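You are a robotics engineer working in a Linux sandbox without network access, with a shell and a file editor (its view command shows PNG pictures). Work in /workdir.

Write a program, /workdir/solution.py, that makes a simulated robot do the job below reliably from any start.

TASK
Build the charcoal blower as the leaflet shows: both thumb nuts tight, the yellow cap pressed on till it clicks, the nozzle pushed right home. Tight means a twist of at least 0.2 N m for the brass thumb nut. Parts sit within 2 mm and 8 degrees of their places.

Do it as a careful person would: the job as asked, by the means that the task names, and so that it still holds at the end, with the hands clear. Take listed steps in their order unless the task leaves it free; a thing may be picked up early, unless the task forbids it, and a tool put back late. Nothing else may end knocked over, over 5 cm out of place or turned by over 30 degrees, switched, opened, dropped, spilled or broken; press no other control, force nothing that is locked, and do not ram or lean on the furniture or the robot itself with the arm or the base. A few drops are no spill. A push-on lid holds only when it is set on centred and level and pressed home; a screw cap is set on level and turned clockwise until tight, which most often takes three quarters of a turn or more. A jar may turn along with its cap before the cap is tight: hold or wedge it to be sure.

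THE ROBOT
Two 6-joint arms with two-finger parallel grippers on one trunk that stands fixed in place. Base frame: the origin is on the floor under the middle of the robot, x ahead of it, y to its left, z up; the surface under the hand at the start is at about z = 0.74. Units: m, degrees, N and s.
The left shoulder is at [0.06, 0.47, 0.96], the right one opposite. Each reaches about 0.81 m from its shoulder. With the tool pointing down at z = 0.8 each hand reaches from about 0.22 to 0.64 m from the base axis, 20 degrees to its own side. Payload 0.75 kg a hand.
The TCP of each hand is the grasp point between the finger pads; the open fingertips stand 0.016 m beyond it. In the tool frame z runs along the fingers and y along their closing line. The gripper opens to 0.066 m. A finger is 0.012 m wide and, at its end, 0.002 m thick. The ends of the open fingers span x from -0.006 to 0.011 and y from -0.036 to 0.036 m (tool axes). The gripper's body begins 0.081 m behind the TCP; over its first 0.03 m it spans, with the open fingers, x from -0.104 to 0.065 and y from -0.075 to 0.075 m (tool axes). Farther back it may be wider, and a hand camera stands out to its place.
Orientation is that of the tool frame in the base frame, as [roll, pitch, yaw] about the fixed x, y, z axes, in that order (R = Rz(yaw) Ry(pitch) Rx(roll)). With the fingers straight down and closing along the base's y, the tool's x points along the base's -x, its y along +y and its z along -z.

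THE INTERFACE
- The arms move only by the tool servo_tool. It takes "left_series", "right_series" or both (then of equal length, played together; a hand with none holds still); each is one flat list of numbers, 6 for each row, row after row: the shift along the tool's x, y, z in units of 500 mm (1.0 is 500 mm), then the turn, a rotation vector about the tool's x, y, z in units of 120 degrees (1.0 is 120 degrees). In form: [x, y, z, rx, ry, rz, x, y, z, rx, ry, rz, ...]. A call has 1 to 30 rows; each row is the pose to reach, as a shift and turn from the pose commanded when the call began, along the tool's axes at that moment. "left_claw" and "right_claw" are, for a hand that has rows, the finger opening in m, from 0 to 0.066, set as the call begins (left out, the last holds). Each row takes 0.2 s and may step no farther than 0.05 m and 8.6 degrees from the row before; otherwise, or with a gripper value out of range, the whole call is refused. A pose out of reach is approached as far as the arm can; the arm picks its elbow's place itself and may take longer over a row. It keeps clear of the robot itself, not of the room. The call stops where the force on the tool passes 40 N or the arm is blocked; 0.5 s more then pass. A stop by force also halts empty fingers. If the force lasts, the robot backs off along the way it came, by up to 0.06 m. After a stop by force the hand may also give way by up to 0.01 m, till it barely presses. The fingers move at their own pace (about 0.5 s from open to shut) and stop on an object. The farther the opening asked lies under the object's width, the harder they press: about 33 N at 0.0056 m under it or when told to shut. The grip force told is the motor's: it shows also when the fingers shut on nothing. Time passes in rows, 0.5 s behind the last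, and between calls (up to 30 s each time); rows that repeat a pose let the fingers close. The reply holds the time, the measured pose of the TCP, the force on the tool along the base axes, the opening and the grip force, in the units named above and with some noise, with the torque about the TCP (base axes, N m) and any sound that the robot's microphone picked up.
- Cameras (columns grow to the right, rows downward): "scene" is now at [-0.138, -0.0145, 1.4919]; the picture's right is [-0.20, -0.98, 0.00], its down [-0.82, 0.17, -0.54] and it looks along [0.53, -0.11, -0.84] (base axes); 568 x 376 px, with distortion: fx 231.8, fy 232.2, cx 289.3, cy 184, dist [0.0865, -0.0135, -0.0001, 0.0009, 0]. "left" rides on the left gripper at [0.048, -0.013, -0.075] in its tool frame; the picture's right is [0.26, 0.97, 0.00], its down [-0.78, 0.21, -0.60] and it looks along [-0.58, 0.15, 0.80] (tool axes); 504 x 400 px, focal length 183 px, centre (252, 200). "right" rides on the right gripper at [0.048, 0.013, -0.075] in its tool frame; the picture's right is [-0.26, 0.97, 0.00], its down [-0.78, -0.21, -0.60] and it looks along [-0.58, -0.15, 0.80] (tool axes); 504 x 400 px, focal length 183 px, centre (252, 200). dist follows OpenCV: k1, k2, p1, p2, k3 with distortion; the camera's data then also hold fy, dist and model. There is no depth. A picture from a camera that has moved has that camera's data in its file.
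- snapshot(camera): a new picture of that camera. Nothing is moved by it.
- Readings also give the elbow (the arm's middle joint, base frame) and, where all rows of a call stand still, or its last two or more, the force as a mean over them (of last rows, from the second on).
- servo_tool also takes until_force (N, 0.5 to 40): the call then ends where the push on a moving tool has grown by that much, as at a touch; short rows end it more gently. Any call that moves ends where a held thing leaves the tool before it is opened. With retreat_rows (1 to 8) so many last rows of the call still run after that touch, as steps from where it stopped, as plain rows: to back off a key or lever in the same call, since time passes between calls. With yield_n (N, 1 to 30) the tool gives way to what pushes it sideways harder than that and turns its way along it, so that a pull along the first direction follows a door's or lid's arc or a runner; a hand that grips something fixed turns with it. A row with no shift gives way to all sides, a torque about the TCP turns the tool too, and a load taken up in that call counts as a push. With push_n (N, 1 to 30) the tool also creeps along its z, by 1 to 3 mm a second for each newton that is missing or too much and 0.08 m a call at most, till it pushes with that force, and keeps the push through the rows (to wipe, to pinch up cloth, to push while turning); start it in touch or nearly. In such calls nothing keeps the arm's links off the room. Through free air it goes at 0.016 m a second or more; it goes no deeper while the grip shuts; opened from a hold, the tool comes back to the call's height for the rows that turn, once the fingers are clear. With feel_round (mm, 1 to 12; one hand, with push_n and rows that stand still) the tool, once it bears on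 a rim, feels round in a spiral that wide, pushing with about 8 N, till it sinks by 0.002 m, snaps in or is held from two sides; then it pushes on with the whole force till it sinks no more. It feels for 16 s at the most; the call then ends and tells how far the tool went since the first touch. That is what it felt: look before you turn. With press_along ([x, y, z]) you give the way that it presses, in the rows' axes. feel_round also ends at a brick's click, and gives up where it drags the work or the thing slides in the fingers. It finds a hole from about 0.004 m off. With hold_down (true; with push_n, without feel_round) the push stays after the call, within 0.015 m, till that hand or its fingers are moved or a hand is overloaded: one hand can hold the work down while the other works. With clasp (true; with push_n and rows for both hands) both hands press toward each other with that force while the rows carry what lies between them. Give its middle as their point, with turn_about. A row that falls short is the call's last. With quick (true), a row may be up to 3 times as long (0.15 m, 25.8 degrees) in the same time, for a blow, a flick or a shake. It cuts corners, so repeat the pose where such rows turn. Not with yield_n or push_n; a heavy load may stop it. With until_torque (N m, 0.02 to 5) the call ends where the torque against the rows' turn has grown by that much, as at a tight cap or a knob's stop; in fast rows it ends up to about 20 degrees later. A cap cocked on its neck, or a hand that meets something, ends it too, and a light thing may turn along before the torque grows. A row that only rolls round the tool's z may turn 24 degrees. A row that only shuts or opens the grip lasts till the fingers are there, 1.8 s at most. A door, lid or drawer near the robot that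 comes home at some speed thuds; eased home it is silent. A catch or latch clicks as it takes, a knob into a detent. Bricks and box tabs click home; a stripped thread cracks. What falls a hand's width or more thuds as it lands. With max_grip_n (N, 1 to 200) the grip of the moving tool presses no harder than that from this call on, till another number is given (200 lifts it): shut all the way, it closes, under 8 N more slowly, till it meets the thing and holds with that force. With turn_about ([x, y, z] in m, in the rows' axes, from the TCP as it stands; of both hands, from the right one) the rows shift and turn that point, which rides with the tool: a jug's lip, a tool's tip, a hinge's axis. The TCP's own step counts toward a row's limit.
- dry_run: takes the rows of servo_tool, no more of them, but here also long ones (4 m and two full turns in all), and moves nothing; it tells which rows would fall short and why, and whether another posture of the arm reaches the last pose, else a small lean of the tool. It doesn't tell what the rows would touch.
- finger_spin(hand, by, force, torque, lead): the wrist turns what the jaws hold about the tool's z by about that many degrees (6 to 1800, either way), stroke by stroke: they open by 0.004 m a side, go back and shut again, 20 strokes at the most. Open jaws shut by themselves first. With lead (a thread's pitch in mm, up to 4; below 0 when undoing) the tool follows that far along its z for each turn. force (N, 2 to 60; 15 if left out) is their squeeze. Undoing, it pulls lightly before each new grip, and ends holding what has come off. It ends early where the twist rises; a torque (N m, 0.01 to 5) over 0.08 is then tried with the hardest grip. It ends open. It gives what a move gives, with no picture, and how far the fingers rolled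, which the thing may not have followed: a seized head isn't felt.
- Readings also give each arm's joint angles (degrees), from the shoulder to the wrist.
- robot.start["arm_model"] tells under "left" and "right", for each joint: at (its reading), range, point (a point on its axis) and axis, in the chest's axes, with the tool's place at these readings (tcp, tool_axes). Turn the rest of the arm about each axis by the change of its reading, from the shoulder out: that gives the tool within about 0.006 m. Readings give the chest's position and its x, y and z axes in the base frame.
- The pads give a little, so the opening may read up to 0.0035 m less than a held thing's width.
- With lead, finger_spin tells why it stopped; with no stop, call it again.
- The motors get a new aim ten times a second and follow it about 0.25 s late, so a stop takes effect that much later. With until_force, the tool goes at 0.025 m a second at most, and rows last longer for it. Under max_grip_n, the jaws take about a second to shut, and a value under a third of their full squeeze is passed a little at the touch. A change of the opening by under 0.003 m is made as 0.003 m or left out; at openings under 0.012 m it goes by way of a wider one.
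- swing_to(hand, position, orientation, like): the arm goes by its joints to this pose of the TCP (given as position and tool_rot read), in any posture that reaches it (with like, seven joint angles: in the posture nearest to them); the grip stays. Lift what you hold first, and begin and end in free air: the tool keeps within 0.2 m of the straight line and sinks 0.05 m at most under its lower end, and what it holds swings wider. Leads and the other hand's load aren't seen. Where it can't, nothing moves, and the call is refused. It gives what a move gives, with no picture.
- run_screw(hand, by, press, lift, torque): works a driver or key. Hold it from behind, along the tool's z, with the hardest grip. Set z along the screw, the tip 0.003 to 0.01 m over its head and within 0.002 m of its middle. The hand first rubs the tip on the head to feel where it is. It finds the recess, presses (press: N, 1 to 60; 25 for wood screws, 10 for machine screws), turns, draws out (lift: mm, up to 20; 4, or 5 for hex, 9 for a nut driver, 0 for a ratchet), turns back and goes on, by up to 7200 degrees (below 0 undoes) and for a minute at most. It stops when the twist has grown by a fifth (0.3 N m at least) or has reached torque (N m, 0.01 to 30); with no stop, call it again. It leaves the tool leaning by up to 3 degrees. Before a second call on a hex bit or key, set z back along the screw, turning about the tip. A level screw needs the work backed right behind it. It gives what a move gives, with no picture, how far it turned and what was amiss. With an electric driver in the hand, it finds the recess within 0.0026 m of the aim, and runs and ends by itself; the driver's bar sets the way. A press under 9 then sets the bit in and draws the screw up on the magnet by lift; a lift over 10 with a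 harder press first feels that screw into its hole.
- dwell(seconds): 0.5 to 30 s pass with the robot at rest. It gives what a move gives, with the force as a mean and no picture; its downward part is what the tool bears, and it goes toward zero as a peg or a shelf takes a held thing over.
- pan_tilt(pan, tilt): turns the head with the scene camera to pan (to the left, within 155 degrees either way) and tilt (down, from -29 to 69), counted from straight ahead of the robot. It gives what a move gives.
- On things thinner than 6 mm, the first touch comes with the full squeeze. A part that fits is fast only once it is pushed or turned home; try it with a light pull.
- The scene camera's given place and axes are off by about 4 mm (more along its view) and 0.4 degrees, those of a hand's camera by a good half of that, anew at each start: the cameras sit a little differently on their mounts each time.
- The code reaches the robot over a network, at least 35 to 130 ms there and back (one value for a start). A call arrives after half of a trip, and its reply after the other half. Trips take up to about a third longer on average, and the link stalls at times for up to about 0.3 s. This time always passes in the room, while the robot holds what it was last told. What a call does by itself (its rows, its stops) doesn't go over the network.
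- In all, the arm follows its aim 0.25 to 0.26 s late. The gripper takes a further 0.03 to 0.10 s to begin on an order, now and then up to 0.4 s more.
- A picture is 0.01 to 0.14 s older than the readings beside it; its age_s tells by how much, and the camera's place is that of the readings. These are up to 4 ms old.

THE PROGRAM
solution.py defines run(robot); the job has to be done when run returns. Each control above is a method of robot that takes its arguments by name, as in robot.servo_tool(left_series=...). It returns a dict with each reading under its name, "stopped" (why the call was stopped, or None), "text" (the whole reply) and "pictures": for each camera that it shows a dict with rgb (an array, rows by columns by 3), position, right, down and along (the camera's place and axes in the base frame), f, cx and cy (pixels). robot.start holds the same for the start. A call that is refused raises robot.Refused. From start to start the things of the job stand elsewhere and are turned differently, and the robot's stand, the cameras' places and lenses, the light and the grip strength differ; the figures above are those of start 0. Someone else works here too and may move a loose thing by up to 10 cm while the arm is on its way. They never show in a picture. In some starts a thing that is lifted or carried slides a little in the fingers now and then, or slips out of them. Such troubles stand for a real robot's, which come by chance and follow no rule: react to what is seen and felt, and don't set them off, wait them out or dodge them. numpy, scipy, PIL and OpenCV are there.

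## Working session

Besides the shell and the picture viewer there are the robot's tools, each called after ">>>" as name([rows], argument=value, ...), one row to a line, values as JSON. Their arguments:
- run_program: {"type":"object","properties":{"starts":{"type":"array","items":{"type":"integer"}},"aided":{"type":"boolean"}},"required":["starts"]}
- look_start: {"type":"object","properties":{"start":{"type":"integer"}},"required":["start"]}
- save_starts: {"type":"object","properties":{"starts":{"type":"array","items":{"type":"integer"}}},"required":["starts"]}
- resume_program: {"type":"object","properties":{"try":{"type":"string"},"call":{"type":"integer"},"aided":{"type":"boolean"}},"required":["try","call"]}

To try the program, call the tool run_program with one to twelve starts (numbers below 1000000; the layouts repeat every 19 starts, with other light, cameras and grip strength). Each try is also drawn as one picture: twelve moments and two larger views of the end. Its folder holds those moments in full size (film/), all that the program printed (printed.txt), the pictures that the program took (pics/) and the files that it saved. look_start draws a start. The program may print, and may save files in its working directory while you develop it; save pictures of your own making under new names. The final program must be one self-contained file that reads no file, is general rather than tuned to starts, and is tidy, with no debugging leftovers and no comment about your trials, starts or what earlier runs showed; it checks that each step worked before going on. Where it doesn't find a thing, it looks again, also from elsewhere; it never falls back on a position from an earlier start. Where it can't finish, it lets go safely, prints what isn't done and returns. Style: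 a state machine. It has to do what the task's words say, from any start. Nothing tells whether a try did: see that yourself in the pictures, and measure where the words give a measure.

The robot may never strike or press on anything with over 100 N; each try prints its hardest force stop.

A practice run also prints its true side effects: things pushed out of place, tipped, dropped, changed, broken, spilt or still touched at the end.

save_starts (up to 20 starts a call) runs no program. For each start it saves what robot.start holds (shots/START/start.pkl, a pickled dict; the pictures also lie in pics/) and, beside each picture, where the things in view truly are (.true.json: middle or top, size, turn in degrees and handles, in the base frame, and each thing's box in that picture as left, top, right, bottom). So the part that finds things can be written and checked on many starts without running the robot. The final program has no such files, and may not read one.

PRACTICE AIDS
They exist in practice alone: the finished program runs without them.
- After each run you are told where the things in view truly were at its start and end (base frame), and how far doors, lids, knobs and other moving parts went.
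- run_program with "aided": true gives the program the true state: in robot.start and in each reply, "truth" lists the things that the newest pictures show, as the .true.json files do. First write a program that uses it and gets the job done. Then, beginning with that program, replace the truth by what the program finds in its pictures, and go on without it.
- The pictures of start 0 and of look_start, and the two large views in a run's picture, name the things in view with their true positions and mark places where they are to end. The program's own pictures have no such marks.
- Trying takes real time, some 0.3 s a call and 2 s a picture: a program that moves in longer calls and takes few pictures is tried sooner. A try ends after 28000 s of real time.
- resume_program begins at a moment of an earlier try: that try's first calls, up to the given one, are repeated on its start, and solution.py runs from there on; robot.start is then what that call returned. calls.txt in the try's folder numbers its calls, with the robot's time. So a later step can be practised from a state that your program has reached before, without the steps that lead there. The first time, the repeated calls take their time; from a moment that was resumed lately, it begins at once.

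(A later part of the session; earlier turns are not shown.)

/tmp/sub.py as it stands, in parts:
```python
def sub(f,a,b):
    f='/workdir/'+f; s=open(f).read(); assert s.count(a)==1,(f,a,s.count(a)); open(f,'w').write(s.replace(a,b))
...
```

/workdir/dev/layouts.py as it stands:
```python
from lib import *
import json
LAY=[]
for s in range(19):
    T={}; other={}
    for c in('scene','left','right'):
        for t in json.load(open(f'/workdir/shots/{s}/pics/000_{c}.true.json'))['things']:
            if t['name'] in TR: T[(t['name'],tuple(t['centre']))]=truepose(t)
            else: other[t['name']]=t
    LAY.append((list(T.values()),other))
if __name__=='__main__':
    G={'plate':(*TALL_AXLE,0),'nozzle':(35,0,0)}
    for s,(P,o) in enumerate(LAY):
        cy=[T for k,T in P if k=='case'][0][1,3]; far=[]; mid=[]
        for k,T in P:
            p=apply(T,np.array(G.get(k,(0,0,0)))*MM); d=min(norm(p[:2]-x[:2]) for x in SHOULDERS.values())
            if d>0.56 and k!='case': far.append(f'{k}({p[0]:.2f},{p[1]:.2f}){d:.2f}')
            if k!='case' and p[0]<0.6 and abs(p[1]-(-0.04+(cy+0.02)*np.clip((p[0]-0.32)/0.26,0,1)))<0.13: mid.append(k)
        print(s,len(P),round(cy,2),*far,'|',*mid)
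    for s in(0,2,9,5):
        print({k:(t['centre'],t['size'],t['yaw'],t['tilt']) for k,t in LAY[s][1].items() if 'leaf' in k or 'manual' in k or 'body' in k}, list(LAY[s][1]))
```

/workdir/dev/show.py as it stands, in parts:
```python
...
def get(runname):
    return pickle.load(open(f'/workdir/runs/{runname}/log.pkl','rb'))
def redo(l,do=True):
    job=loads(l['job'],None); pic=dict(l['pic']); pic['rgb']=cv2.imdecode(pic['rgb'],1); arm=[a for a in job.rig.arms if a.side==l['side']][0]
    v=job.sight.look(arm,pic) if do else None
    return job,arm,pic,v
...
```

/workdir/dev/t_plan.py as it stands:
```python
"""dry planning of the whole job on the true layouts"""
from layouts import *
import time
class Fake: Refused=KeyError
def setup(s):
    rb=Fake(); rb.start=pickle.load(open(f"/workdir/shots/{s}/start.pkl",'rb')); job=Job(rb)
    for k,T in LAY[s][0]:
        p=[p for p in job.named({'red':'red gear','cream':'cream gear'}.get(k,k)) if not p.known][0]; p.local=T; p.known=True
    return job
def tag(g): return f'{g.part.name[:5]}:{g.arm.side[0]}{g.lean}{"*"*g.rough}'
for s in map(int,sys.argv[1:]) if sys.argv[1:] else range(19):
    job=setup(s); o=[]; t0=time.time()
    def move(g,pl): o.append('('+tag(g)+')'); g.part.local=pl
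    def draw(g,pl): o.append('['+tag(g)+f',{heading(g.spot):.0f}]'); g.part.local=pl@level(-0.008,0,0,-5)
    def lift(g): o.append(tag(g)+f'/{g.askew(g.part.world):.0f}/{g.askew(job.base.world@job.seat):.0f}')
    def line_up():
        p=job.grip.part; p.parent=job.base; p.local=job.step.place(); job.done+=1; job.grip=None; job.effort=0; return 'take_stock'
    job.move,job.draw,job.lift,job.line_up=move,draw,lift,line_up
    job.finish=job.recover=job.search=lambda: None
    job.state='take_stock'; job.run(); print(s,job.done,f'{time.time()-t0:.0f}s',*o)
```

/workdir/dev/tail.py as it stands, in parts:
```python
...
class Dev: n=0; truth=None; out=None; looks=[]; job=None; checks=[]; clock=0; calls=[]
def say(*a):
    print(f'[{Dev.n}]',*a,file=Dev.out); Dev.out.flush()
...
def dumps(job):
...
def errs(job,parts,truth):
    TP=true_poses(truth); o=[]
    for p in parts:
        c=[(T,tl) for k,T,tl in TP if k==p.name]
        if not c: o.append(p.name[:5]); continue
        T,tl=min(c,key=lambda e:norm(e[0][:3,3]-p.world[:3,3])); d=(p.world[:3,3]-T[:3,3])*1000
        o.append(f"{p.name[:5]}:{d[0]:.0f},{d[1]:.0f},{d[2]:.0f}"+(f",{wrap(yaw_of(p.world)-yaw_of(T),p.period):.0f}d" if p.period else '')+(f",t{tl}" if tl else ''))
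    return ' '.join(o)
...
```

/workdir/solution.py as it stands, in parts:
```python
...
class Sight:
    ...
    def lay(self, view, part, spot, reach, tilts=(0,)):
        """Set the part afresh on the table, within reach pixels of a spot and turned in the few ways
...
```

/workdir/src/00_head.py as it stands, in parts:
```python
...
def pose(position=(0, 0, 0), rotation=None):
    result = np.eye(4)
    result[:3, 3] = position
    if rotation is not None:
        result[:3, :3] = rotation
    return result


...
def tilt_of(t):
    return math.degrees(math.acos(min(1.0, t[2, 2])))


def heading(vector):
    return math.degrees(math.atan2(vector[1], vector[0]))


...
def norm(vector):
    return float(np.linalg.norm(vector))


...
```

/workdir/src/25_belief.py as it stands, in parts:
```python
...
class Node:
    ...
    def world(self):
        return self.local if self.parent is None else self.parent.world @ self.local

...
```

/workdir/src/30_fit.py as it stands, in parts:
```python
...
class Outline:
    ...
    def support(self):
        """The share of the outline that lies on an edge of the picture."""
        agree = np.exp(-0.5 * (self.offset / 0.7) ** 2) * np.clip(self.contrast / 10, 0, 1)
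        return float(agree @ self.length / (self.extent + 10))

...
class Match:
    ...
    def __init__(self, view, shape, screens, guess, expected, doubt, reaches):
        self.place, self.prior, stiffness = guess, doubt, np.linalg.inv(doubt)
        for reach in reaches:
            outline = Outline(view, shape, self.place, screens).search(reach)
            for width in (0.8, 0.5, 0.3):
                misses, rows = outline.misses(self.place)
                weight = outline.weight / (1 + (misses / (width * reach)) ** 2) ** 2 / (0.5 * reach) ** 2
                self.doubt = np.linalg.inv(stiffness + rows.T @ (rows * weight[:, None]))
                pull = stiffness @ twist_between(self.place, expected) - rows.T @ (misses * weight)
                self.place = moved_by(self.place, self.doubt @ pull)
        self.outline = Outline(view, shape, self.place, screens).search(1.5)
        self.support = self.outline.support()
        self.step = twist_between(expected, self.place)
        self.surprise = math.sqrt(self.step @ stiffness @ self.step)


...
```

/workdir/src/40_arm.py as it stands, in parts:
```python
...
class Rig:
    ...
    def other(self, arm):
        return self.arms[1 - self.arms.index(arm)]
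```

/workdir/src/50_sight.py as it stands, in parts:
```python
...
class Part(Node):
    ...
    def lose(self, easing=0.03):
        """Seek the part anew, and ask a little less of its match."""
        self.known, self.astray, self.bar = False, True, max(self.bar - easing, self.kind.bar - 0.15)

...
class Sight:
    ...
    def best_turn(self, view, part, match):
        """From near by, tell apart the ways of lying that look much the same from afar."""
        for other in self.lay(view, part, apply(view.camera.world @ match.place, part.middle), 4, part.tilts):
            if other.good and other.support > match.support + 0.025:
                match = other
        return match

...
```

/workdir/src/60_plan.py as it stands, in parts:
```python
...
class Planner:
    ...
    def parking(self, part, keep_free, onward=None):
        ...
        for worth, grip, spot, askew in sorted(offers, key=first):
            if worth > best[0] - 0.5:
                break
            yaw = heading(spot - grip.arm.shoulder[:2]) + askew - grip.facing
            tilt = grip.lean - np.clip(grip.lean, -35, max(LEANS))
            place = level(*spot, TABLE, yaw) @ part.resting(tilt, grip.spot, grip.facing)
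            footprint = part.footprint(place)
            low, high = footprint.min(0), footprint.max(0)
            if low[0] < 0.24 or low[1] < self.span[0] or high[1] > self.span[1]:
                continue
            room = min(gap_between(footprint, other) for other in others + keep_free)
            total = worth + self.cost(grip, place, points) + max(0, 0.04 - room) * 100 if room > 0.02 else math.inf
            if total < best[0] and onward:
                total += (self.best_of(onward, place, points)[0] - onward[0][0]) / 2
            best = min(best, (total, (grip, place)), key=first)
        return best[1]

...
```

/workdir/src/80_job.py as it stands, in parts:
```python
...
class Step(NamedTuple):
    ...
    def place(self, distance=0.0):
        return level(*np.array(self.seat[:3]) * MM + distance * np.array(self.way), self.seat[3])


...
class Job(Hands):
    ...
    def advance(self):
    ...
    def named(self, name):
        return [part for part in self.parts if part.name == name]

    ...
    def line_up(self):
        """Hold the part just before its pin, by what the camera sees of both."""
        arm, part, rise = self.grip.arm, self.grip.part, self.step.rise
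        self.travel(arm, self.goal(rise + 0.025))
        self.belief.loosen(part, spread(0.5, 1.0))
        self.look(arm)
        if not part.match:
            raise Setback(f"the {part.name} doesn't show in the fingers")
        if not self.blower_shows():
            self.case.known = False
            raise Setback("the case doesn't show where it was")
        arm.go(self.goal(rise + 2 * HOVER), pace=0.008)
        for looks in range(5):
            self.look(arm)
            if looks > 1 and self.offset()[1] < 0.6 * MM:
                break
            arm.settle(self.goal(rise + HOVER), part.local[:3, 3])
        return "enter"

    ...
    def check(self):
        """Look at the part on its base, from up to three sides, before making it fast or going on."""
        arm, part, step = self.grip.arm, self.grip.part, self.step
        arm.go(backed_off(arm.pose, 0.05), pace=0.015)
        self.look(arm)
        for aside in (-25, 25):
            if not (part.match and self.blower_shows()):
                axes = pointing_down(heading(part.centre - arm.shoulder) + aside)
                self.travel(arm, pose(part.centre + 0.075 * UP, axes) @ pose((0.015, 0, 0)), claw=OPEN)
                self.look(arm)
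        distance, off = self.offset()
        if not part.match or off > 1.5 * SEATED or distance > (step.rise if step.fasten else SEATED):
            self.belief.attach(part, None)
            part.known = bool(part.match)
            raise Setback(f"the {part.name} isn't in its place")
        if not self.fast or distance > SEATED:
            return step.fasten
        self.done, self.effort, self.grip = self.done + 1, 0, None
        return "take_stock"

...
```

```bash
cd /workdir; cat dev/mk.py dev/tail.py; cat /tmp/head.py; cat dev/brief.py; (cd dev; nohup python3 t_plan.py > /tmp/t_plan.out 2>&1 &) 
```

```text
"""mk.py [final] | [RUN CALL] [-x experiment.py]"""
import sys,glob,pickle,zlib,base64
open("/workdir/solution.py","w").write("def run(robot): print(\"build failed\")\n")
a=sys.argv[1:]; src=''.join(open(f).read()+('\n' if i else '\n') for i,f in enumerate(sorted(glob.glob('/workdir/src/*.py')))).rstrip()+'\n'
if a!=['final']:
    x=''
    if '-x' in a: i=a.index('-x'); x=open(a[i+1]).read(); a=a[:i]
    r=None
    if a:
        C=pickle.load(open(f'/workdir/runs/{a[0]}/log.pkl','rb'))['checks']; n,st,d=[c for c in C if c[0]==int(a[1])][-1]; print(n,st); r=base64.b64encode(zlib.compress(pickle.dumps((n,d))))
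    src+=open('/workdir/dev/tail.py').read()+f'\nRESUME={r!r}\n'+x
compile(src,'s','exec'); open('/workdir/solution.py','w').write(src)

# ======== DEV TAIL
import pickle,io,base64,zlib,time,traceback,json
np.set_printoptions(linewidth=200,suppress=True,precision=2)
TR={'blue blower case':('case',90,(6,-25)),'blower side plate':('plate',90,(-6,-7.5)),'fan wheel':('fan',0,(0,0)),'red crank gear':('red gear',0,(0,0)),'cream double gear':('cream gear',0,(0,0)),'blower crank':('crank',0,(24.5,0)),'blower nozzle':('nozzle',0,(44,0)),'brass thumb nut':('nut',0,(0,0)),'yellow crank cap':('cap',0,(0,0)),'bronze bush':('bush',0,(0,0))}
class Dev: n=0; truth=None; out=None; looks=[]; job=None; checks=[]; clock=0; calls=[]
def say(*a):
    print(f'[{Dev.n}]',*a,file=Dev.out); Dev.out.flush()
class Spy:
    def __init__(s,r): s.r=r; s.start=r.start; s.Refused=r.Refused
    def __getattr__(s,k):
        def f(**kw):
            rep=getattr(s.r,k)(**kw); Dev.n+=1
            if 'clock' in rep: Dev.clock=rep['clock']
            if k=='snapshot': Dev.truth=rep.get('truth')
            else: Dev.calls.append((Dev.n,k,{a:b for a,b in kw.items() if 'series' not in a},{a:b for a,b in rep.items() if a not in('pictures','truth')}))
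            extra=[l for l in rep['text'].split('\n') if not l.startswith(('left','right','clock','chest','head','truth'))] if k!='snapshot' else []
            if rep.get('stopped') or k not in('servo_tool','snapshot','swing_to') or 'feel_round' in kw or any(w in rep['text'] for w in('sound','heard','click','thud')): say(k,' '.join(extra)[:400])
            return rep
        return f
def dumps(job):
    b=io.BytesIO(); P=pickle.Pickler(b); shapes={id(p.shape):p.name for p in job.parts}; surf={id(p.surface):p.name for p in job.parts}
    def pid(o):
        if isinstance(o,type) and globals().get(o.__name__) is o and o.__module__==Job.__module__: return ('c',o.__name__)
        if o is job.rig.robot: return ('r',)
        if id(o) in shapes: return ('s',shapes[id(o)])
        if id(o) in surf: return ('u',surf[id(o)])
        if isinstance(o,Match): return ('m',)
        if o is ANY_WAY: return ('a',)
        if isinstance(o,Kind): return ('k',o.name)
    P.persistent_id=pid; P.dump(job); return b.getvalue()
def loads(data,robot):
    U=pickle.Unpickler(io.BytesIO(data)); K={e[0]:e[1] for e in KIT}
    U.persistent_load=lambda p: globals()[p[1]] if p[0]=='c' else robot if p[0]=='r' else K[p[1]]() if p[0]=='s' else K[p[1]]().surface() if p[0]=='u' else ANY_WAY if p[0]=='a' else [k for k in KIT if k.name==p[1]][0] if p[0]=='k' else None
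    job=U.load(); job.idle_twist=getattr(job,'idle_twist',0.1)
    if not hasattr(job.sight,'width'): job.sight.width=None
    for p,k in zip(job.parts,KIT):
        if not hasattr(p,'kind'): p.kind,p.astray,p.hint,p.bar=k,p.bar<0.65,None,k.bar
    return job
def true_poses(truth):
    res=[]
    for t in ((truth['things'] if isinstance(truth,dict) else truth) or []):
        if t['name'] in TR:
            k,dy,off=TR[t['name']]; res.append((k,level(t['centre'][0],t['centre'][1],t['foot_top_z'][0],t['yaw']+dy)@pose((-off[0]*MM,-off[1]*MM,0)),t['tilt']))
    return res
def errs(job,parts,truth):
    TP=true_poses(truth); o=[]
    for p in parts:
        c=[(T,tl) for k,T,tl in TP if k==p.name]
        if not c: o.append(p.name[:5]); continue
        T,tl=min(c,key=lambda e:norm(e[0][:3,3]-p.world[:3,3])); d=(p.world[:3,3]-T[:3,3])*1000
        o.append(f"{p.name[:5]}:{d[0]:.0f},{d[1]:.0f},{d[2]:.0f}"+(f",{wrap(yaw_of(p.world)-yaw_of(T),p.period):.0f}d" if p.period else '')+(f",t{tl}" if tl else ''))
    return ' '.join(o)
def install():
    _look=Sight.look
    def look(self,arm,picture,*a,**k):
        job=Dev.job; was={p:p.known for p in self.parts}; blob=dumps(job)
        v=_look(self,arm,picture,*a,**k)
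        Dev.looks.append(dict(n=Dev.n,side=arm.side,state=job.state,job=blob,truth=Dev.truth,pic={k:(cv2.imencode('.png',np.asarray(x))[1] if k=='rgb' else x) for k,x in picture.items()}))
        say(' look',len(Dev.looks)-1,arm.side[0],*[('+' if p.known else '-')+p.name for p in was if was[p]!=p.known],'|',errs(job,[p for p in was if p.match and (norm(p.centre-arm.pose[:3,3])<0.13 or not was[p])],Dev.truth))
        return v
    Sight.look=look
    _settle=Arm.settle
    def settle(self,target,point=np.zeros(3),*a,**k):
        n=Dev.n; r=_settle(self,target,point,*a,**k); d=(apply(self.pose,point)-apply(target,point))*1000
        if not r: say('  settle failed',Dev.n-n,d,np.degrees(twist_between(self.pose,target)[3:]),self.q.round())
        return r
    Arm.settle=settle
    _take=Hands.take
    def take(self,g,*a,**k):
        say('take',g.part.name,g.arm.side,'lean',g.lean,'askew',round(g.askew(g.part.world)),'rough'*g.rough,g.part.world[:2,3]); r=_take(self,g,*a,**k); say('  gap',round(g.arm.gap*1000,1),'of',round(g.width*1000,1)); return r
    Hands.take=take
    _off=Job.advance
    def advance(self):
        st=self.state; g=self.grip; d=self.done; _off(self)
        if st in('line_up','enter','slide_on','check','screw','tighten','press','push_home') and g:
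            b=self.named(STEPS[d].base)[0]; o=((inverse(b.world)@g.part.world)[:3,3]-self.seat[:3,3])*1000
            say('  off',o.round(1),'yaw',round(wrap(yaw_of(g.part.world)-yaw_of(b.world@self.seat),g.part.period or 1e-6),1),'tilt',round(tilt_of(g.part.world),1))
    Job.advance=advance
def run(robot):
    Dev.out=open('out.txt','w'); Dev.looks=[]; Dev.checks=[]; Dev.calls=[]; Dev.n=0; spy=Spy(robot); Dev.truth=robot.start.get('truth'); t0=time.time(); install()
    globals()['print']=lambda *a,**k: __import__('builtins').print(*a,**k) if 'file' in k else say('>>',*a,*([traceback.format_exc()[-700:]] if __import__('sys').exc_info()[0] not in(None,Setback) else []))
    if RESUME: Dev.n,data=pickle.loads(zlib.decompress(base64.b64decode(RESUME))); job=loads(data,spy)
    else: job=Job(spy)
    Dev.job=job
    try:
        if 'experiment' in globals(): experiment(job)
        while job.state:
            Dev.checks.append((Dev.n,job.state,dumps(job))); say('==',job.state,f't={Dev.clock:.0f}')
            job.advance()
    except Exception: say(traceback.format_exc()[-1200:])
    Dev.checks.append((Dev.n,'end',dumps(job)))
    say('done real',round(time.time()-t0),'sim',round(Dev.clock),'looks',len(Dev.looks))
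    pickle.dump(dict(looks=Dev.looks,checks=Dev.checks,calls=Dev.calls),open('log.pkl','wb'))
def ck(job,name):
    Dev.checks.append((Dev.n,name,dumps(job))); say('==',name)
def off(job):
    g=job.grip; b=job.base; return np.r_[((inverse(b.world)@g.part.world)[:3,3]-job.seat[:3,3])*1000,wrap(yaw_of(g.part.world)-yaw_of(b.world@job.seat),g.part.period or 1e-6),tilt_of(g.part.world)].round(1)
"""brief.py RUN... : one short account for each run"""
import sys,glob,re
for r in sys.argv[1:]:
  for f in sorted(glob.glob(f'/workdir/runs/{r}*/out.txt')):
    o=[]; last=None
    for l in open(f):
        l=l.rstrip(); m=re.match(r'\[(\d+)\] (.*)',l)
        if not m: o.append('\n   '+l); continue
        n,t=m.groups(); t=t.strip()
        if t.startswith('=='):
            st=t.split()[1]
            if st in('search','recover') or (st=='line_up' and last=='enter'): o.append(f'<{st}@{n}>')
            last=st
        elif t.startswith('take'): w=t.split(); o.append(w[1][:4]+('' if last=='fetch' else '~'))
        elif t.startswith('look'):
            ch=re.findall(r' (-[a-z]+)',t.split('|')[0]); o+=ch
        elif t.startswith('settle failed'): o.append('sf')
        elif 'left the tool' in t or 'is built' in t: o.append('LEFT' if 'left the' in t else 'BUILT')
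        elif 'Setback' in t: o.append('{'+t[14:].replace('the ','')+'}')
        elif t.startswith(('gap','off')): pass
        elif 'heard: snap' in t: o.append('SNAP')
        elif 'twist' in t and 'stopped' in t or 'torque' in t and 'Setback' not in t: o.append('tq')
        else: o.append(f'\n   [{n}] {t[:170]}\n  ')
    print(f.split('/')[3],*o)
```

```bash
cd /workdir; grep -n "==" runs/040_start135/out.txt | sed -n 20,40p; python3 dev/mk.py 040_start135 233
```

```text
82:[167] == take_stock t=253
83:[167] == fetch t=253
88:[175] == line_up t=265
94:[185] == enter t=278
97:[187] == slide_on t=283
100:[195] == check t=295
103:[197] == take_stock t=297
104:[197] == fetch t=297
112:[223] == take_stock t=336
113:[223] == fetch t=336
118:[232] == line_up t=352
122:[233] == recover t=356
124:[236] == take_stock t=359
125:[236] == search t=359
140:[266] == take_stock t=409
141:[266] == search t=409
156:[298] == take_stock t=468
157:[298] == search t=468
172:[330] == take_stock t=520
173:[330] == search t=520
188:[362] == take_stock t=583
233 recover
```

>>> resume_program(try="040_start135", call=233, aided=true)

```text
start 135: the program ran to its end; ended at 1291 s after 606 calls; force stops 0; side effects: none; picture: runs/041_start135/film.png
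truly, at the start (base frame, m): bronze bush middle [0.429, 0.118, 0.745], turned -61.0 degrees; fan wheel middle [0.552, 0.271, 0.761], turned 41.0 degrees; blower side plate middle [0.749, 0.294, 0.765], turned 143.0 degrees; cream double gear middle [0.446, -0.178, 0.75], turned -80.0 degrees; red crank gear middle [0.296, -0.154, 0.75], turned -137.0 degrees; blower crank middle [0.608, -0.243, 0.761], turned -27.0 degrees; blower nozzle middle [0.488, -0.37, 0.757], turned -64.0 degrees; brass thumb nut middle [0.378, 0.082, 0.747], turned 15.0 degrees; brass thumb nut middle [0.472, -0.089, 0.747], turned 19.0 degrees; yellow crank cap middle [0.472, -0.238, 0.747], turned 172.0 degrees; blue blower case middle [0.587, -0.045, 0.77], turned -90.0 degrees
truly, at the end (base frame, m): fan wheel middle [0.317, 0.0, 0.776], turned 13.0 degrees; blower side plate middle [0.311, -0.008, 0.805], turned -94.0 degrees; cream double gear middle [0.319, 0.033, 0.797], turned -94.0 degrees; red crank gear middle [0.35, 0.011, 0.809], turned -94.0 degrees; blower crank middle [0.348, -0.014, 0.829], turned -94.0 degrees; blower nozzle middle [0.269, -0.127, 0.758], turned -94.0 degrees; brass thumb nut middle [0.261, 0.045, 0.791], turned -55.0 degrees; brass thumb nut middle [0.35, -0.064, 0.791], turned 6.0 degrees; yellow crank cap middle [0.35, 0.011, 0.828], turned -133.0 degrees; blue faucet lever middle [0.478, 0.502, 0.746], turned -140.0 degrees; blue gland nut middle [0.46, 0.59, 0.748], turned -90.0 degrees; brass spindle middle [0.57, 0.51, 0.766], turned -90.0 degrees; black seat ring middle [0.55, 0.58, 0.745], turned -90.0 degrees
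```

```bash
cd /workdir; python3 dev/brief.py 041; head -30 runs/041_start135/out.txt | cut -c1-200; cat /tmp/t_plan.out | cut -c1-250; grep -n "==" runs/037_start124/out.txt | sed -n 38,60p
```

```text
041_start135 <recover@233> plat {fetch: plate has slipped in fingers.} <recover@249> plat sf nut tq nut tq crea sf red cran <line_up@709> cap <line_up@750> sf SNAP nozz BUILT 
   [839] done real 864 sim 1291 looks 113
  
[233] == recover t=0
[236]  look 0 l +plate | plate:-10,-11,26,0d,t22
[236] == take_stock t=359
[236] == fetch t=359
[236] take plate left lean 0 askew 26 rough [0.41 0.09]
[238]  look 1 l | plate:-10,-9,27,-0d,t22
[244]  look 2 l | plate:-10,-9,27,-0d,t22
[247]   gap 13.2 of 14.0
[249] >> Setback in fetch: the plate has slipped in the fingers.
[249] == recover t=389
[252]  look 3 l +plate | plate:-3,-2,0,-1d
[252] == take_stock t=393
[252] == fetch t=393
[252] take plate left lean 0 askew 24  [0.44 0.19]
[254]  look 4 l | plate:-4,-2,0,-1d
[257]  look 5 l | plate:-4,-2,0,-1d
[261]   gap 13.2 of 14.0
[262] == line_up t=409
[264]  look 6 l | plate:-3,1,14,-1d,t8 fan:-7,-1,0,-1d
[266]  look 7 l | plate:-7,-1,1,-1d,t1 fan:-7,-1,0,-1d
[276]   settle failed 10 [-0.23  0.69 -1.44] [ 0.17 -0.06 -0.14] [-54.  48.  61. -10.  74. -70.]
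[277]  look 8 l | plate:-6,-1,1,-0d fan:-7,-1,0,-1d
[279]  look 9 l | plate:-7,-1,1,-0d fan:-7,-1,0,-1d
[279]   off [-0.   0.2 19.5] yaw -0.0 tilt 0.1
[279] == enter t=429
[281]  look 10 l | case:-8,-2,0,-0d plate:-7,-1,1,-0d fan:-7,-1,0,-1d
[281]   off [ 0.  -0.6  9. ] yaw 0.0 tilt 0.1
[281] == slide_on t=432
[284]  look 11 l | case:-8,-2,0,-0d plate:-7,-1,1,-0d fan:-7,-1,0,-1d
[285]   off [-0. -0.  0.] yaw -0.2 tilt 0.0
0 10 38s (cap:r12) [case:r30,178] bush:r0/4/-1 fan:l0/-8/-2 (plate:l22) plate:l0/30/61 nut:l0/3/-6 (nut:l30) nut:r0/3/6 cream:r0/33/42 red g:r0/-78/31 crank:r0/-19/11 cap:r0/0/31 (nozzl:r38*) nozzl:r12/-2/32
1 10 43s (nut:l0) (cream:r0) (crank:r12) [case:l12,178] bush:r0/-5/-1 fan:l0/-7/10 plate:l0/72/61 nut:l0/4/-6 (nut:r12) nut:r0/0/6 cream:r0/60/42 (red g:r38) red g:l0/28/61 crank:r0/0/-129 cap:l0/1/-29 (nozzl:r12) nozzl:r12/-100/32
2 10 23s (red g:r0) (nut:r0) [case:r30,178] bush:l0/-2/4 fan:l0/-12/7 (plate:l45) plate:l0/-40/61 nut:l0/6/-6 nut:r0/0/6 cream:r0/78/42 red g:r0/-0/31 crank:r0/109/11 cap:r0/-7/31 nozzl:r12/102/32
3 10 32s (nut:l0) (nut:r0) (cap:r0) (fan:l12) [case:r12,168] bush:r0/-0/-1 fan:l0/0/4 (plate:l30) plate:l0/35/61 nut:l0/0/-6 nut:r0/0/6 cream:r0/53/42 (red g:r38) red g:r0/-40/31 crank:r0/39/-129 cap:r0/0/31 (nozzl:r0) nozzl:r12/100/32
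4 10 32s (nut:r0) (bush:r12) (cap:r0) [case:r30,178] bush:r0/-30/-1 fan:l0/-10/1 plate:l0/-50/-89 nut:l0/3/-6 nut:r0/0/6 cream:r0/2/42 red g:r0/-3/31 (crank:r22*) crank:r0/-79/51 cap:r0/0/31 nozzl:r12/12/32
5 10 38s (cream:l0) (crank:r0) (cap:r12) (nut:l0) [case:l12,178] (bush:r22) bush:r0/0/-1 fan:l0/1/10 plate:l0/-38/-89 nut:l0/-3/-6 (nut:r12) nut:r0/0/6 cream:l0/75/3 (red g:r30) red g:l0/12/61 crank:r0/0/-129 cap:r0/0/31 nozzl:r12/-55/32
6 10 35s (crank:r0) (nut:l0) (cap:r0) [case:r30,178] (bush:r12) bush:r0/0/-1 fan:l0/9/-8 (plate:l12) plate:l0/-75/76 nut:l0/30/-6 (nut:r22) nut:r0/0/6 cream:r0/4/42 red g:r0/-1/31 crank:r0/-20/31 cap:r0/0/31 (nozzl:r0) nozzl:r12/-100/32
7 10 29s (cream:r0) (bush:l0) [case:l22,178] bush:l0/0/4 fan:l0/-1/7 (plate:l30) plate:l0/10/61 nut:l0/6/-6 (nut:l30) nut:r0/7/6 cream:r0/-30/42 red g:r0/-67/31 crank:r0/99/11 cap:r0/5/31 nozzl:r12/-39/32
8 10 35s (crank:l0) (cap:l0) (nut:l0) (cream:r12) [case:l0,178] (bush:r30) bush:l0/6/4 fan:l0/-7/-2 plate:l0/86/61 nut:l0/0/-6 (nut:l22) nut:r0/54/6 cream:r0/0/42 red g:r0/44/31 crank:l0/20/-29 cap:l0/0/-29 nozzl:r22/26/32
9 10 30s (red g:l0) (cap:l0) (bush:r0) [case:l0,178] bush:r0/0/-1 fan:l0/-13/1 plate:l0/28/61 nut:l0/3/-6 (nut:l30) nut:r0/-5/6 cream:r0/-68/57 red g:l0/0/61 (crank:r22) crank:r0/60/11 cap:l0/0/-29 nozzl:r12/-102/32
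10 10 32s (cream:r0) (nut:l0) (crank:r12) (cap:r0) [case:r30,178] bush:l0/6/4 fan:l0/-1/-2 plate:l0/38/-89 nut:l0/-6/-6 (nut:l30) nut:r0/3/6 cream:r0/45/42 red g:r0/7/31 crank:l0/130/-49 cap:r0/0/31 (nozzl:r0) nozzl:r12/100/32
11 10 33s (bush:l12) (cap:l0) (nut:l0) [case:l12,178] bush:l0/0/4 fan:l0/6/4 plate:l0/36/-89 nut:l0/-7/-6 (nut:r30) nut:r0/-5/6 (cream:r22) cream:r0/15/42 red g:r0/22/31 crank:r0/-96/51 cap:l0/0/-29 (nozzl:r12) nozzl:r12/100/32
12 10 30s (cream:l0) (nut:r0) [case:l22,178] bush:r0/6/-1 fan:l0/1/13 plate:l0/51/61 nut:l0/3/-6 nut:r0/-0/6 cream:l0/0/3 red g:r0/-0/31 (crank:r12*) crank:r0/79/11 cap:r0/-3/31 (nozzl:r12) nozzl:r12/-100/32
13 10 26s (cap:r0) (cream:l0) [case:l12,178] bush:r0/-3/-1 fan:l0/-13/4 plate:l0/41/-89 nut:l0/6/-6 (nut:l30) nut:r0/3/6 cream:l0/75/3 red g:r0/-17/31 crank:r0/-80/51 cap:r0/0/31 nozzl:r22/6/32
14 10 27s (red g:r0) (nut:l0) (nut:l0) (cap:r0) [case:r30,178] bush:l0/7/4 fan:l0/2/-8 plate:l0/85/61 nut:l0/0/-6 (nut:r12) nut:r0/0/6 cream:r0/-68/57 red g:r0/0/31 (crank:r38) crank:r0/80/11 cap:r0/0/31 nozzl:r22/-69/32
15 10 27s (red g:r0) (cap:r12) [case:r30,178] bush:r0/2/-1 fan:l0/1/-14 (plate:l12) plate:l0/-30/-89 nut:l0/79/-6 (nut:l30) nut:r0/3/6 cream:r0/64/42 red g:r0/0/31 crank:r0/16/11 cap:l0/-5/-29 nozzl:r12/46/32
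16 10 29s (cap:l0) (nut:l0) (red g:r12) (bush:l0) [case:l12,178] bush:l0/0/4 fan:l0/-9/-2 (plate:l30) plate:l0/55/61 nut:l0/0/-6 (nut:r12) nut:r0/0/6 cream:r0/-6/42 red g:r0/0/31 crank:r0/73/11 cap:l0/0/-29 nozzl:r12/27/32
17 10 32s (red g:r0) (fan:l0) (cap:r0) (nut:l0) (cream:r0) [case:r30,178] bush:r0/3/-1 fan:l0/15/-2 plate:l0/-80/91 (nut:l12) nut:l0/0/-6 (nut:l30) nut:r0/3/6 cream:r0/-30/42 red g:r0/0/31 (crank:r12) crank:r0/0/11 cap:r0/0/31 nozzl:r12/-98/32
18 10 23s (cap:l0) (crank:l12) (nut:r0) [case:r30,178] bush:r0/-3/-1 fan:l0/-8/4 (plate:l22) plate:l0/30/-89 nut:l0/-7/-6 nut:r0/0/6 cream:r0/86/42 red g:r0/-7/31 crank:l0/-40/131 cap:l0/0/-29 nozzl:r12/-27/32
134:[248] == fetch t=337
139:[258] == line_up t=348
147:[285] == enter t=380
150:[287] == slide_on t=383
153:[291] == check t=388
156:[293] == take_stock t=390
157:[293] == fetch t=390
162:[303] == line_up t=407
168:[316] == enter t=421
171:[319] == line_up t=425
177:[326] == enter t=430
180:[329] == check t=436
183:[331] == screw t=437
196:[425] == check t=605
199:[427] == take_stock t=607
200:[427] == fetch t=607
207:[446] == take_stock t=636
208:[446] == fetch t=636
213:[462] == line_up t=661
217:[463] == recover t=664
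219:[466] == take_stock t=667
220:[466] == search t=667
222:[468] == take_stock t=670
```

```bash
cd /workdir; cat > /tmp/x.py <<'E'
def experiment(job):
    while job.state and job.done<5 and Dev.n<900:
        Dev.checks.append((Dev.n,job.state,dumps(job))); say('==',job.state,f't={Dev.clock:.0f}')
        job.advance()
    job.state='finish'
E
python3 dev/mk.py 037_start124 463 -x /tmp/x.py
```

```text
463 recover
```

>>> resume_program(try="037_start124", call=463, aided=true)

```text
start 124: the program ran to its end; ended at 1271 s after 348 calls; force stops 0; side effects: none; picture: runs/042_start124/film.png
truly, at the start (base frame, m): bronze bush middle [0.449, 0.227, 0.745], turned 169.0 degrees; fan wheel middle [0.358, 0.256, 0.761], turned 83.0 degrees; blower side plate middle [0.581, 0.224, 0.765], turned 70.0 degrees; cream double gear middle [0.366, -0.127, 0.75], turned 84.0 degrees; red crank gear middle [0.399, -0.215, 0.75], turned 44.0 degrees; blower crank middle [0.45, -0.02, 0.761], turned 74.0 degrees; blower nozzle middle [0.584, -0.233, 0.757], turned 59.0 degrees; brass thumb nut middle [0.447, 0.058, 0.747], turned 59.0 degrees; brass thumb nut middle [0.454, 0.141, 0.747], turned 29.0 degrees; yellow crank cap middle [0.462, -0.115, 0.747], turned 91.0 degrees; blue blower case middle [0.587, -0.045, 0.77], turned -90.0 degrees
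truly, at the end (base frame, m): bronze bush middle [0.296, -0.008, 0.75], turned 132.0 degrees; fan wheel middle [0.296, -0.008, 0.776], turned 49.0 degrees; blower side plate middle [0.29, -0.015, 0.805], turned -95.0 degrees; cream double gear middle [0.479, -0.248, 0.75], turned 57.0 degrees; red crank gear middle [0.399, -0.215, 0.75], turned 44.0 degrees; blower crank middle [0.337, -0.188, 0.762], turned 45.0 degrees; blower nozzle middle [0.584, -0.233, 0.757], turned 59.0 degrees; brass thumb nut middle [0.406, -0.139, 0.747], turned -82.0 degrees; brass thumb nut middle [0.241, 0.038, 0.791], turned -47.0 degrees; yellow crank cap middle [0.339, -0.265, 0.747], turned 83.0 degrees; blue faucet lever middle [0.478, 0.502, 0.746], turned -140.0 degrees; blue gland nut middle [0.46, 0.59, 0.748], turned -90.0 degrees; brass spindle middle [0.57, 0.51, 0.766], turned -90.0 degrees; black seat ring middle [0.55, 0.58, 0.745], turned -90.0 degrees
```

```bash
cd /workdir; cat runs/042_start124/out.txt | cut -c1-160 | head -90
```

```text
[463] == recover t=0
[466]  look 0 r +nut | plate:12,5,2,0d nut:9,6,-0,t180
[466] == take_stock t=667
[466] == fetch t=667
[466] take nut right lean 0 askew -28  [ 0.42 -0.13]
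[468]  look 1 r | crank:12,4,0,0d red g:12,4,-0,0d nut:12,5,15,t180
[468] >> Setback in fetch: the nut lies elsewhere.
[468] == recover t=673
[471]  look 2 r | 
[471] == take_stock t=676
[471] == fetch t=676
[471] take nut right lean 150 askew -28 rough [ 0.42 -0.14]
[473]  look 3 r | red g:12,4,-0,0d cream:12,4,-0,0d nut:12,4,15,t180
[476]  look 4 r | crank:12,4,0,0d red g:12,4,-0,0d nut:12,4,15,t180
[480]   gap 23.6 of 25.4
[481] >> Setback in fetch: the nut has slipped in the fingers.
[481] == recover t=692
[484]  look 5 r +nut | crank:12,4,0,0d red g:12,4,-0,0d cream:12,4,-0,0d nut:12,4,15,t180
[484] == take_stock t=695
[484] == fetch t=695
[484] take nut right lean 150 askew 3 rough [ 0.42 -0.14]
[486]  look 6 r | crank:12,4,0,0d red g:12,4,-0,0d cream:12,4,-0,0d nut:12,4,15,t180
[489]  look 7 r | crank:12,4,0,0d red g:12,4,-0,0d cream:12,4,-0,0d nut:12,4,15,t180
[492]   gap 23.4 of 25.4
[496]  look 8 r | nut:10,-3,17,t99
[501]  look 9 r +nut | nozzl:13,4,-0,0d red g:12,4,0,0d cream:12,5,0,0d nut:15,17,16,t90
[501] == take_stock t=724
[501] == fetch t=724
[501] take nut right lean -60 askew 40 rough [ 0.49 -0.15]
[503]  look 10 r | red g:12,4,0,0d cream:12,5,0,0d nut:15,17,16,t90
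[506]  look 11 r | nozzl:13,4,-0,0d red g:12,4,0,0d cream:12,5,0,0d nut:15,16,16,t90
[509]   gap 23.4 of 25.4
[513]  look 12 r | crank:12,4,0,0d cream:12,5,0,0d nut:17,1,3,t156
[518]  look 13 r | crank:12,4,0,0d red g:12,4,0,0d cream:12,5,0,0d
[518] == take_stock t=754
[518] == search t=754
[520]  look 14 r +nut | nut:11,4,-0,t180
[520] == take_stock t=759
[520] == fetch t=759
[520] take nut right lean 0 askew -27  [ 0.43 -0.14]
[522]  look 15 r | crank:12,4,0,0d red g:12,4,0,0d nut:11,5,15,t180
[522] >> Setback in fetch: the nut lies elsewhere.
[522] == recover t=764
[525]  look 16 r | 
[525] == take_stock t=768
[525] == fetch t=768
[525] take nut right lean -150 askew -57 rough [ 0.43 -0.14]
[527]  look 17 r | crank:12,4,0,0d red g:12,4,0,0d nut:11,4,15,t180
[530]  look 18 r | crank:12,4,0,0d red g:12,4,0,0d nut:11,4,15,t180
[533]   gap 23.4 of 25.4
[536]  look 19 r | crank:12,4,0,0d cream:12,5,0,0d nut:18,0,23,t115
[541]  look 20 r | crank:12,4,0,0d red g:12,4,0,0d cream:12,5,0,0d
[541] == take_stock t=794
[541] == search t=794
[543]  look 21 r +nut | red g:12,4,0,0d nut:11,5,15,t180
[543] == take_stock t=799
[543] == fetch t=799
[543] take nut right lean -150 askew 31 rough [ 0.42 -0.13]
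[545]  look 22 r | case:11,5,0,-0d crank:12,4,0,0d nut:12,5,15,t180
[549]  look 23 r | crank:12,4,0,0d red g:12,4,0,0d nut:12,5,15,t180
[553]   gap 23.6 of 25.4
[556]  look 24 r | crank:12,4,0,0d cream:12,5,0,0d nut:18,0,20,t115
[561]  look 25 r | crank:12,4,0,0d red g:12,4,0,0d cream:12,5,0,0d
[561] == take_stock t=828
[561] == search t=828
[563]  look 26 r +nut | red g:12,4,-0,0d nut:12,5,15,t180
[563] == take_stock t=833
[563] == fetch t=833
[563] take nut right lean -150 askew 47 rough [ 0.42 -0.13]
[565]  look 27 r | crank:12,4,0,0d nut:13,5,15,t180
[570]  look 28 r | red g:12,4,-0,0d nut:13,5,15,t180
[573]   gap 23.8 of 25.4
[576]  look 29 r | crank:12,4,0,0d cream:12,5,0,0d nut:18,1,22,t115
[581]  look 30 r | crank:12,4,0,0d red g:12,4,-0,0d cream:12,5,0,0d
[581] == take_stock t=863
[581] == search t=863
[583]  look 31 r +nut | red g:12,4,-0,0d nut:12,5,15,t180
[583] == take_stock t=868
[583] == fetch t=868
[583] take nut right lean -150 askew 47 rough [ 0.42 -0.13]
[585]  look 32 r | crank:12,4,0,0d nut:13,5,15,t180
[588]  look 33 r | red g:12,4,-0,0d nut:13,5,15,t180
[591]   gap 23.8 of 25.4
[594]  look 34 r | crank:12,4,0,0d cream:12,5,0,0d nut:18,1,17,t115
[599]  look 35 r | crank:12,4,0,0d red g:12,4,-0,0d cream:12,5,0,0d
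[599] == take_stock t=897
[599] == search t=897
[601]  look 36 r +nut | red g:12,4,-0,0d nut:12,5,15,t180
[601] == take_stock t=902
[601] == fetch t=902
```

```bash
cd /workdir/dev; cat t_look.py; cat show.py | head -40; python3 show.py 042_start124 9 10 11 f=nut r=40 w=400 c=3; ls -la ../viz/a.png
```

```text
"""t_look.py RUN look... [lose=part] [searches=1]: redo looks and tell what is found"""
from show import *
a=sys.argv[1:]; opt=dict(x.split('=') for x in a if '=' in x); a=[x for x in a if '=' not in x]
r=glob.glob('/workdir/runs/'+a[0].replace('_','_start'))[0].split('/')[-1]; L=get(r)['looks']
for i in map(int,a[1:]):
    l=L[i]; job=loads(l['job'],None); pic=dict(l['pic']); pic['rgb']=cv2.imdecode(pic['rgb'],1); arm=[x for x in job.rig.arms if x.side==l['side']][0]
    for p in job.parts:
        if p.name==opt.get('lose','').replace('_',' ') and p.parent is None and (p.known or not any(not q.known for q in job.named(p.name))) or not p.known and 'astray' in opt: p.known=False
        p.astray|='astray' in opt and (not p.known or p.name==opt['astray'])
        p.searches=int(opt.get('searches',p.searches))
    was={p:(p.known,p.world) for p in job.parts}; t=time.time(); job.sight.look(arm,pic)
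    print(i,'%.1fs'%(time.time()-t),*[('+' if p.known else '-')+errs(job,[p],l['truth'])+(' s%.2f tilt%.0f'%(p.match.support,tilt_of(p.world)) if p.match else '') for p in was if was[p][0]!=p.known or p.known and norm(twist_between(was[p][1],p.world)[3:])>0.2])
"""show.py RUN look... : re-run looks offline and draw the outlines"""
from lib import *
import glob
import builtins
_t=open('/workdir/dev/tail.py').read(); _run=run; exec(_t); 
def get(runname):
    return pickle.load(open(f'/workdir/runs/{runname}/log.pkl','rb'))
def redo(l,do=True):
    job=loads(l['job'],None); pic=dict(l['pic']); pic['rgb']=cv2.imdecode(pic['rgb'],1); arm=[a for a in job.rig.arms if a.side==l['side']][0]
    v=job.sight.look(arm,pic) if do else None
    return job,arm,pic,v
def draw(job,arm,v,focus=None,r=70,z=3,label='',dots=True):
    outs=[]
    for p in job.parts:
        if p.known and dots:
            pl=inverse(arm.camera.world)@p.world
            if pl[2,3]>0.02: outs.append(Outline(v,p.shape,pl,job.sight.screens(v,p)).search(1.5))
    c=np.array([252,200.]) if focus is None else v.project(apply(inverse(arm.camera.world),focus))
    return overlay(v,outs,c,r,z,label)
if __name__=='__main__':
    a=sys.argv[1:]; opt=dict(x.split('=') for x in a if '=' in x); a=[x for x in a if '=' not in x]; L=get(a[0])['looks']; ims=[]
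    for i in a[1:]:
        job,arm,pic,v=redo(L[int(i)]); f=opt.get('f'); r=float(opt.get('r',90))
        print(i,*[f'{p.name}:s{p.match.support:.2f},c{p.match.colour:.2f},h{p.match.share:.2f},u{p.match.surprise:.1f}' for p in job.parts if p.match and norm(p.centre-arm.pose[:3,3])<0.13])
        if f=='all': ims.append(draw(job,arm,v,None,252,1,i,opt.get('d','1')=='1')[52:452]); continue
        focus=min(job.named(f.replace('_',' ')),key=lambda p:norm(p.centre-arm.pose[:3,3])).centre if f else apply(arm.pose,(0.004,0,0.02))
        ims.append(draw(job,arm,v,focus,r,float(opt.get('w',420))/2/r,i,opt.get('d','1')=='1'))
    sheet(ims,min(len(ims),int(opt.get('c',3))))
9 nozzle:s0.79,c0.16,h0.47,u0.6 red gear:s0.86,c1.00,h0.18,u1.7 cream gear:s0.86,c0.98,h0.59,u0.4 nut:s0.85,c0.95,h0.99,u1.2
10 red gear:s0.87,c0.98,h0.15,u1.0 cream gear:s0.92,c0.97,h0.38,u0.3 nut:s0.80,c0.98,h1.00,u0.6
11 nozzle:s0.66,c0.21,h0.25,u0.5 red gear:s0.87,c0.97,h0.03,u0.8 cream gear:s0.87,c0.96,h0.15,u0.9 nut:s0.82,c0.99,h0.99,u0.7
-rw-r--r-- 1 agent agent 451745 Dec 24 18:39 ../viz/a.png
```

View /workdir/viz/a.png

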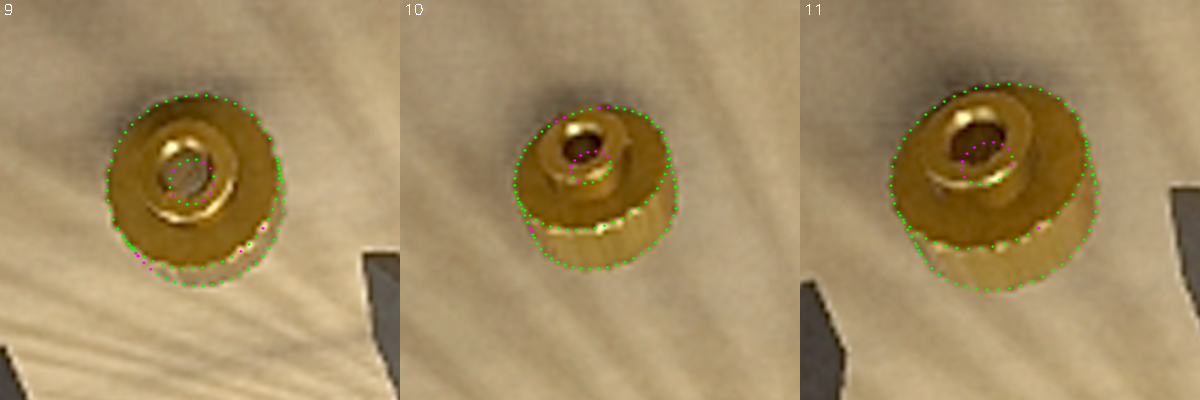

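```bash
cd /workdir/dev; cat > t_att.py <<'E'
"""t_att.py RUN part looks : scores of each attitude"""
from show import *
a=sys.argv[1:]; L=get(a[0])['looks']
for i in map(int,a[2:]):
    job,arm,pic,v=redo(L[i]); S=job.sight
    ps=[p for p in job.named(a[1]) if p.lying and p.match]
    if not ps: print(i,'none'); continue
    p=min(ps,key=lambda p:norm(p.centre-arm.pose[:3,3])); e=errs(job,[p],L[i]['truth']); c=p.centre; o=[]; d=norm(p.match.place[:3,3]); t0=tilt_of(p.world)
    for m in S.lay(v,p,c,4,(0,)+p.kind.tipped):
        w=v.camera.world@m.place; ex=m.outline.extent
        o.append((m.support*(ex+10)-0.5*ex,f't{tilt_of(w):.0f}/{heading(w[:3,2]):.0f}:s{m.support:.2f},e{ex:.0f}'))
    print(i,f'd{d:.2f} now t{t0:.0f}',e.split(',')[-1],*[f'{s}={k:.0f}' for k,s in sorted(o,reverse=True)[:4]])
E
python3 t_att.py 042_start124 nut 0 1 3 4 9 10 11 14 15 21 22 26; python3 t_att.py 039_start121 nut 0 1 2 3 4 5 6 7 8
```

```text
0 d0.28 now t0 t180 t179/-24:s0.80,e126=45 t0/-6:s0.79,e97=36 t42/178:s0.74,e90=29 t41/134:s0.72,e98=29
1 d0.17 now t180 t180 t180/-28:s0.73,e218=58 t0/53:s0.71,e169=42 t43/-179:s0.63,e172=28 t43/-110:s0.63,e169=28
3 d0.16 now t180 t180 t180/-162:s0.82,e220=80 t1/177:s0.79,e171=58 t42/0:s0.69,e177=40 t41/-100:s0.61,e171=25
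4 d0.12 now t180 t180 t179/-162:s0.80,e273=90 t0/-152:s0.60,e214=27 t44/-57:s0.58,e220=22 t43/-44:s0.56,e223=19
9 d0.16 now t91 t90 t89/74:s0.79,e256=83 t92/-104:s0.85,e197=77 t90/84:s0.65,e257=45 t43/-103:s0.61,e197=28
10 d0.17 now t92 t90 t89/74:s0.77,e219=68 t92/-106:s0.80,e170=59 t42/-110:s0.67,e152=32 t0/-134:s0.59,e166=20
11 d0.13 now t92 t90 t90/74:s0.78,e283=87 t92/-106:s0.81,e219=76 t43/-104:s0.66,e211=41 t44/72:s0.48,e194=1
14 d0.20 now t0 t180 t179/56:s0.71,e199=49 t0/157:s0.75,e154=46 t42/-149:s0.65,e155=30 t42/-69:s0.65,e152=29
15 d0.16 now t180 t180 t179/-33:s0.80,e229=76 t0/101:s0.77,e177=55 t43/-119:s0.64,e177=31 t42/167:s0.62,e179=28
21 d0.18 now t180 t180 t179/84:s0.78,e207=65 t0/170:s0.77,e160=50 t42/-40:s0.64,e159=29 t42/-90:s0.61,e162=24
22 d0.16 now t180 t180 t179/-100:s0.84,e209=79 t0/-51:s0.77,e170=54 t42/91:s0.63,e164=28 t42/107:s0.62,e162=26
26 d0.18 now t180 t180 t179/79:s0.82,e209=75 t0/-150:s0.79,e162=55 t43/-58:s0.66,e161=33 t42/142:s0.63,e161=28
0 d0.19 now t41 t42 t41/-106:s0.79,e198=65 t89/-92:s0.62,e203=30 t90/88:s0.58,e200=22 t0/151:s0.44,e208=-8
1 d0.18 now t42 t42 t42/-109:s0.88,e154=68 t42/-92:s0.88,e154=68 t0/-93:s0.56,e167=15 t89/-101:s0.47,e165=-0
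2 d0.13 now t42 t42 t42/-101:s0.90,e193=86 t89/-108:s0.55,e221=16 t91/68:s0.49,e282=1 t42/34:s0.44,e200=-7
3 none
4 d0.15 now t0 0 t0/43:s0.85,e173=69 t180/-145:s0.54,e233=15 t42/-168:s0.52,e203=10 t42/172:s0.51,e202=7
5 d0.17 now t0 0 t0/125:s0.82,e176=65 t42/112:s0.70,e162=39 t179/-63:s0.61,e220=30 t89/22:s0.47,e159=-0
6 d0.13 now t0 0 t0/55:s0.81,e216=74 t179/-77:s0.56,e266=21 t42/112:s0.55,e195=15 t42/135:s0.54,e212=14
7 none
8 d0.15 now t0 -0 t0/-129:s0.86,e190=77 t179/-94:s0.61,e235=32 t42/129:s0.60,e180=23 t42/111:s0.60,e170=22
```

```bash
cd /workdir; cp -r src dev/old/src_ctx6; cat > /tmp/e.py <<'E'
from sub import *
sub('src/30_fit.py',"""        self.support = self.outline.support()
""","""        self.support = self.outline.support()
        self.evidence = (self.support - 0.5) * self.outline.extent
""")
sub('src/50_sight.py',"if other.good and other.support > match.support + 0.025:","if other.good and other.evidence > match.evidence + 0.025 * match.outline.extent:")
sub('src/60_plan.py',"""            if low[0] < 0.24 or low[1] < self.span[0] or high[1] > self.span[1]:
""","""            if low[0] < 0.24 or low[1] < self.span[0] or high[1] > self.span[1] or abs(tilt) > 100:
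""")
sub('src/80_job.py',"""            part.known = bool(part.match)
""","""            if not part.match:
                part.lose(easing=0)
""")
E
cat /tmp/sub.py; PYTHONPATH=/tmp python3 /tmp/e.py; python3 dev/mk.py 037_start124 463 -x /tmp/x.py
```

```text
def sub(f,a,b):
    f='/workdir/'+f; s=open(f).read(); assert s.count(a)==1,(f,a,s.count(a)); open(f,'w').write(s.replace(a,b))
def between(f,a,b,new):
    f='/workdir/'+f; s=open(f).read(); i=s.index(a); j=s.index(b,i) if b else len(s); open(f,'w').write(s[:i]+new+s[j:])
463 recover
```

>>> resume_program(try="037_start124", call=463, aided=true)

```text
start 124: the program ran to its end; ended at 970 s after 171 calls; force stops 0; side effects: none; picture: runs/043_start124/film.png
truly, at the start (base frame, m): bronze bush middle [0.449, 0.227, 0.745], turned 169.0 degrees; fan wheel middle [0.358, 0.256, 0.761], turned 83.0 degrees; blower side plate middle [0.581, 0.224, 0.765], turned 70.0 degrees; cream double gear middle [0.366, -0.127, 0.75], turned 84.0 degrees; red crank gear middle [0.399, -0.215, 0.75], turned 44.0 degrees; blower crank middle [0.45, -0.02, 0.761], turned 74.0 degrees; blower nozzle middle [0.584, -0.233, 0.757], turned 59.0 degrees; brass thumb nut middle [0.447, 0.058, 0.747], turned 59.0 degrees; brass thumb nut middle [0.454, 0.141, 0.747], turned 29.0 degrees; yellow crank cap middle [0.462, -0.115, 0.747], turned 91.0 degrees; blue blower case middle [0.587, -0.045, 0.77], turned -90.0 degrees
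truly, at the end (base frame, m): fan wheel middle [0.295, -0.012, 0.776], turned 46.0 degrees; blower side plate middle [0.288, -0.019, 0.805], turned -99.0 degrees; cream double gear middle [0.479, -0.248, 0.75], turned 57.0 degrees; red crank gear middle [0.399, -0.215, 0.75], turned 44.0 degrees; blower crank middle [0.337, -0.188, 0.762], turned 45.0 degrees; blower nozzle middle [0.584, -0.233, 0.757], turned 59.0 degrees; brass thumb nut middle [0.322, -0.079, 0.791], turned 167.0 degrees; brass thumb nut middle [0.242, 0.037, 0.791], turned -51.0 degrees; yellow crank cap middle [0.339, -0.265, 0.747], turned 83.0 degrees; blue faucet lever middle [0.478, 0.502, 0.746], turned -140.0 degrees; blue gland nut middle [0.46, 0.59, 0.748], turned -90.0 degrees; brass spindle middle [0.57, 0.51, 0.766], turned -90.0 degrees; black seat ring middle [0.55, 0.58, 0.745], turned -90.0 degrees
```

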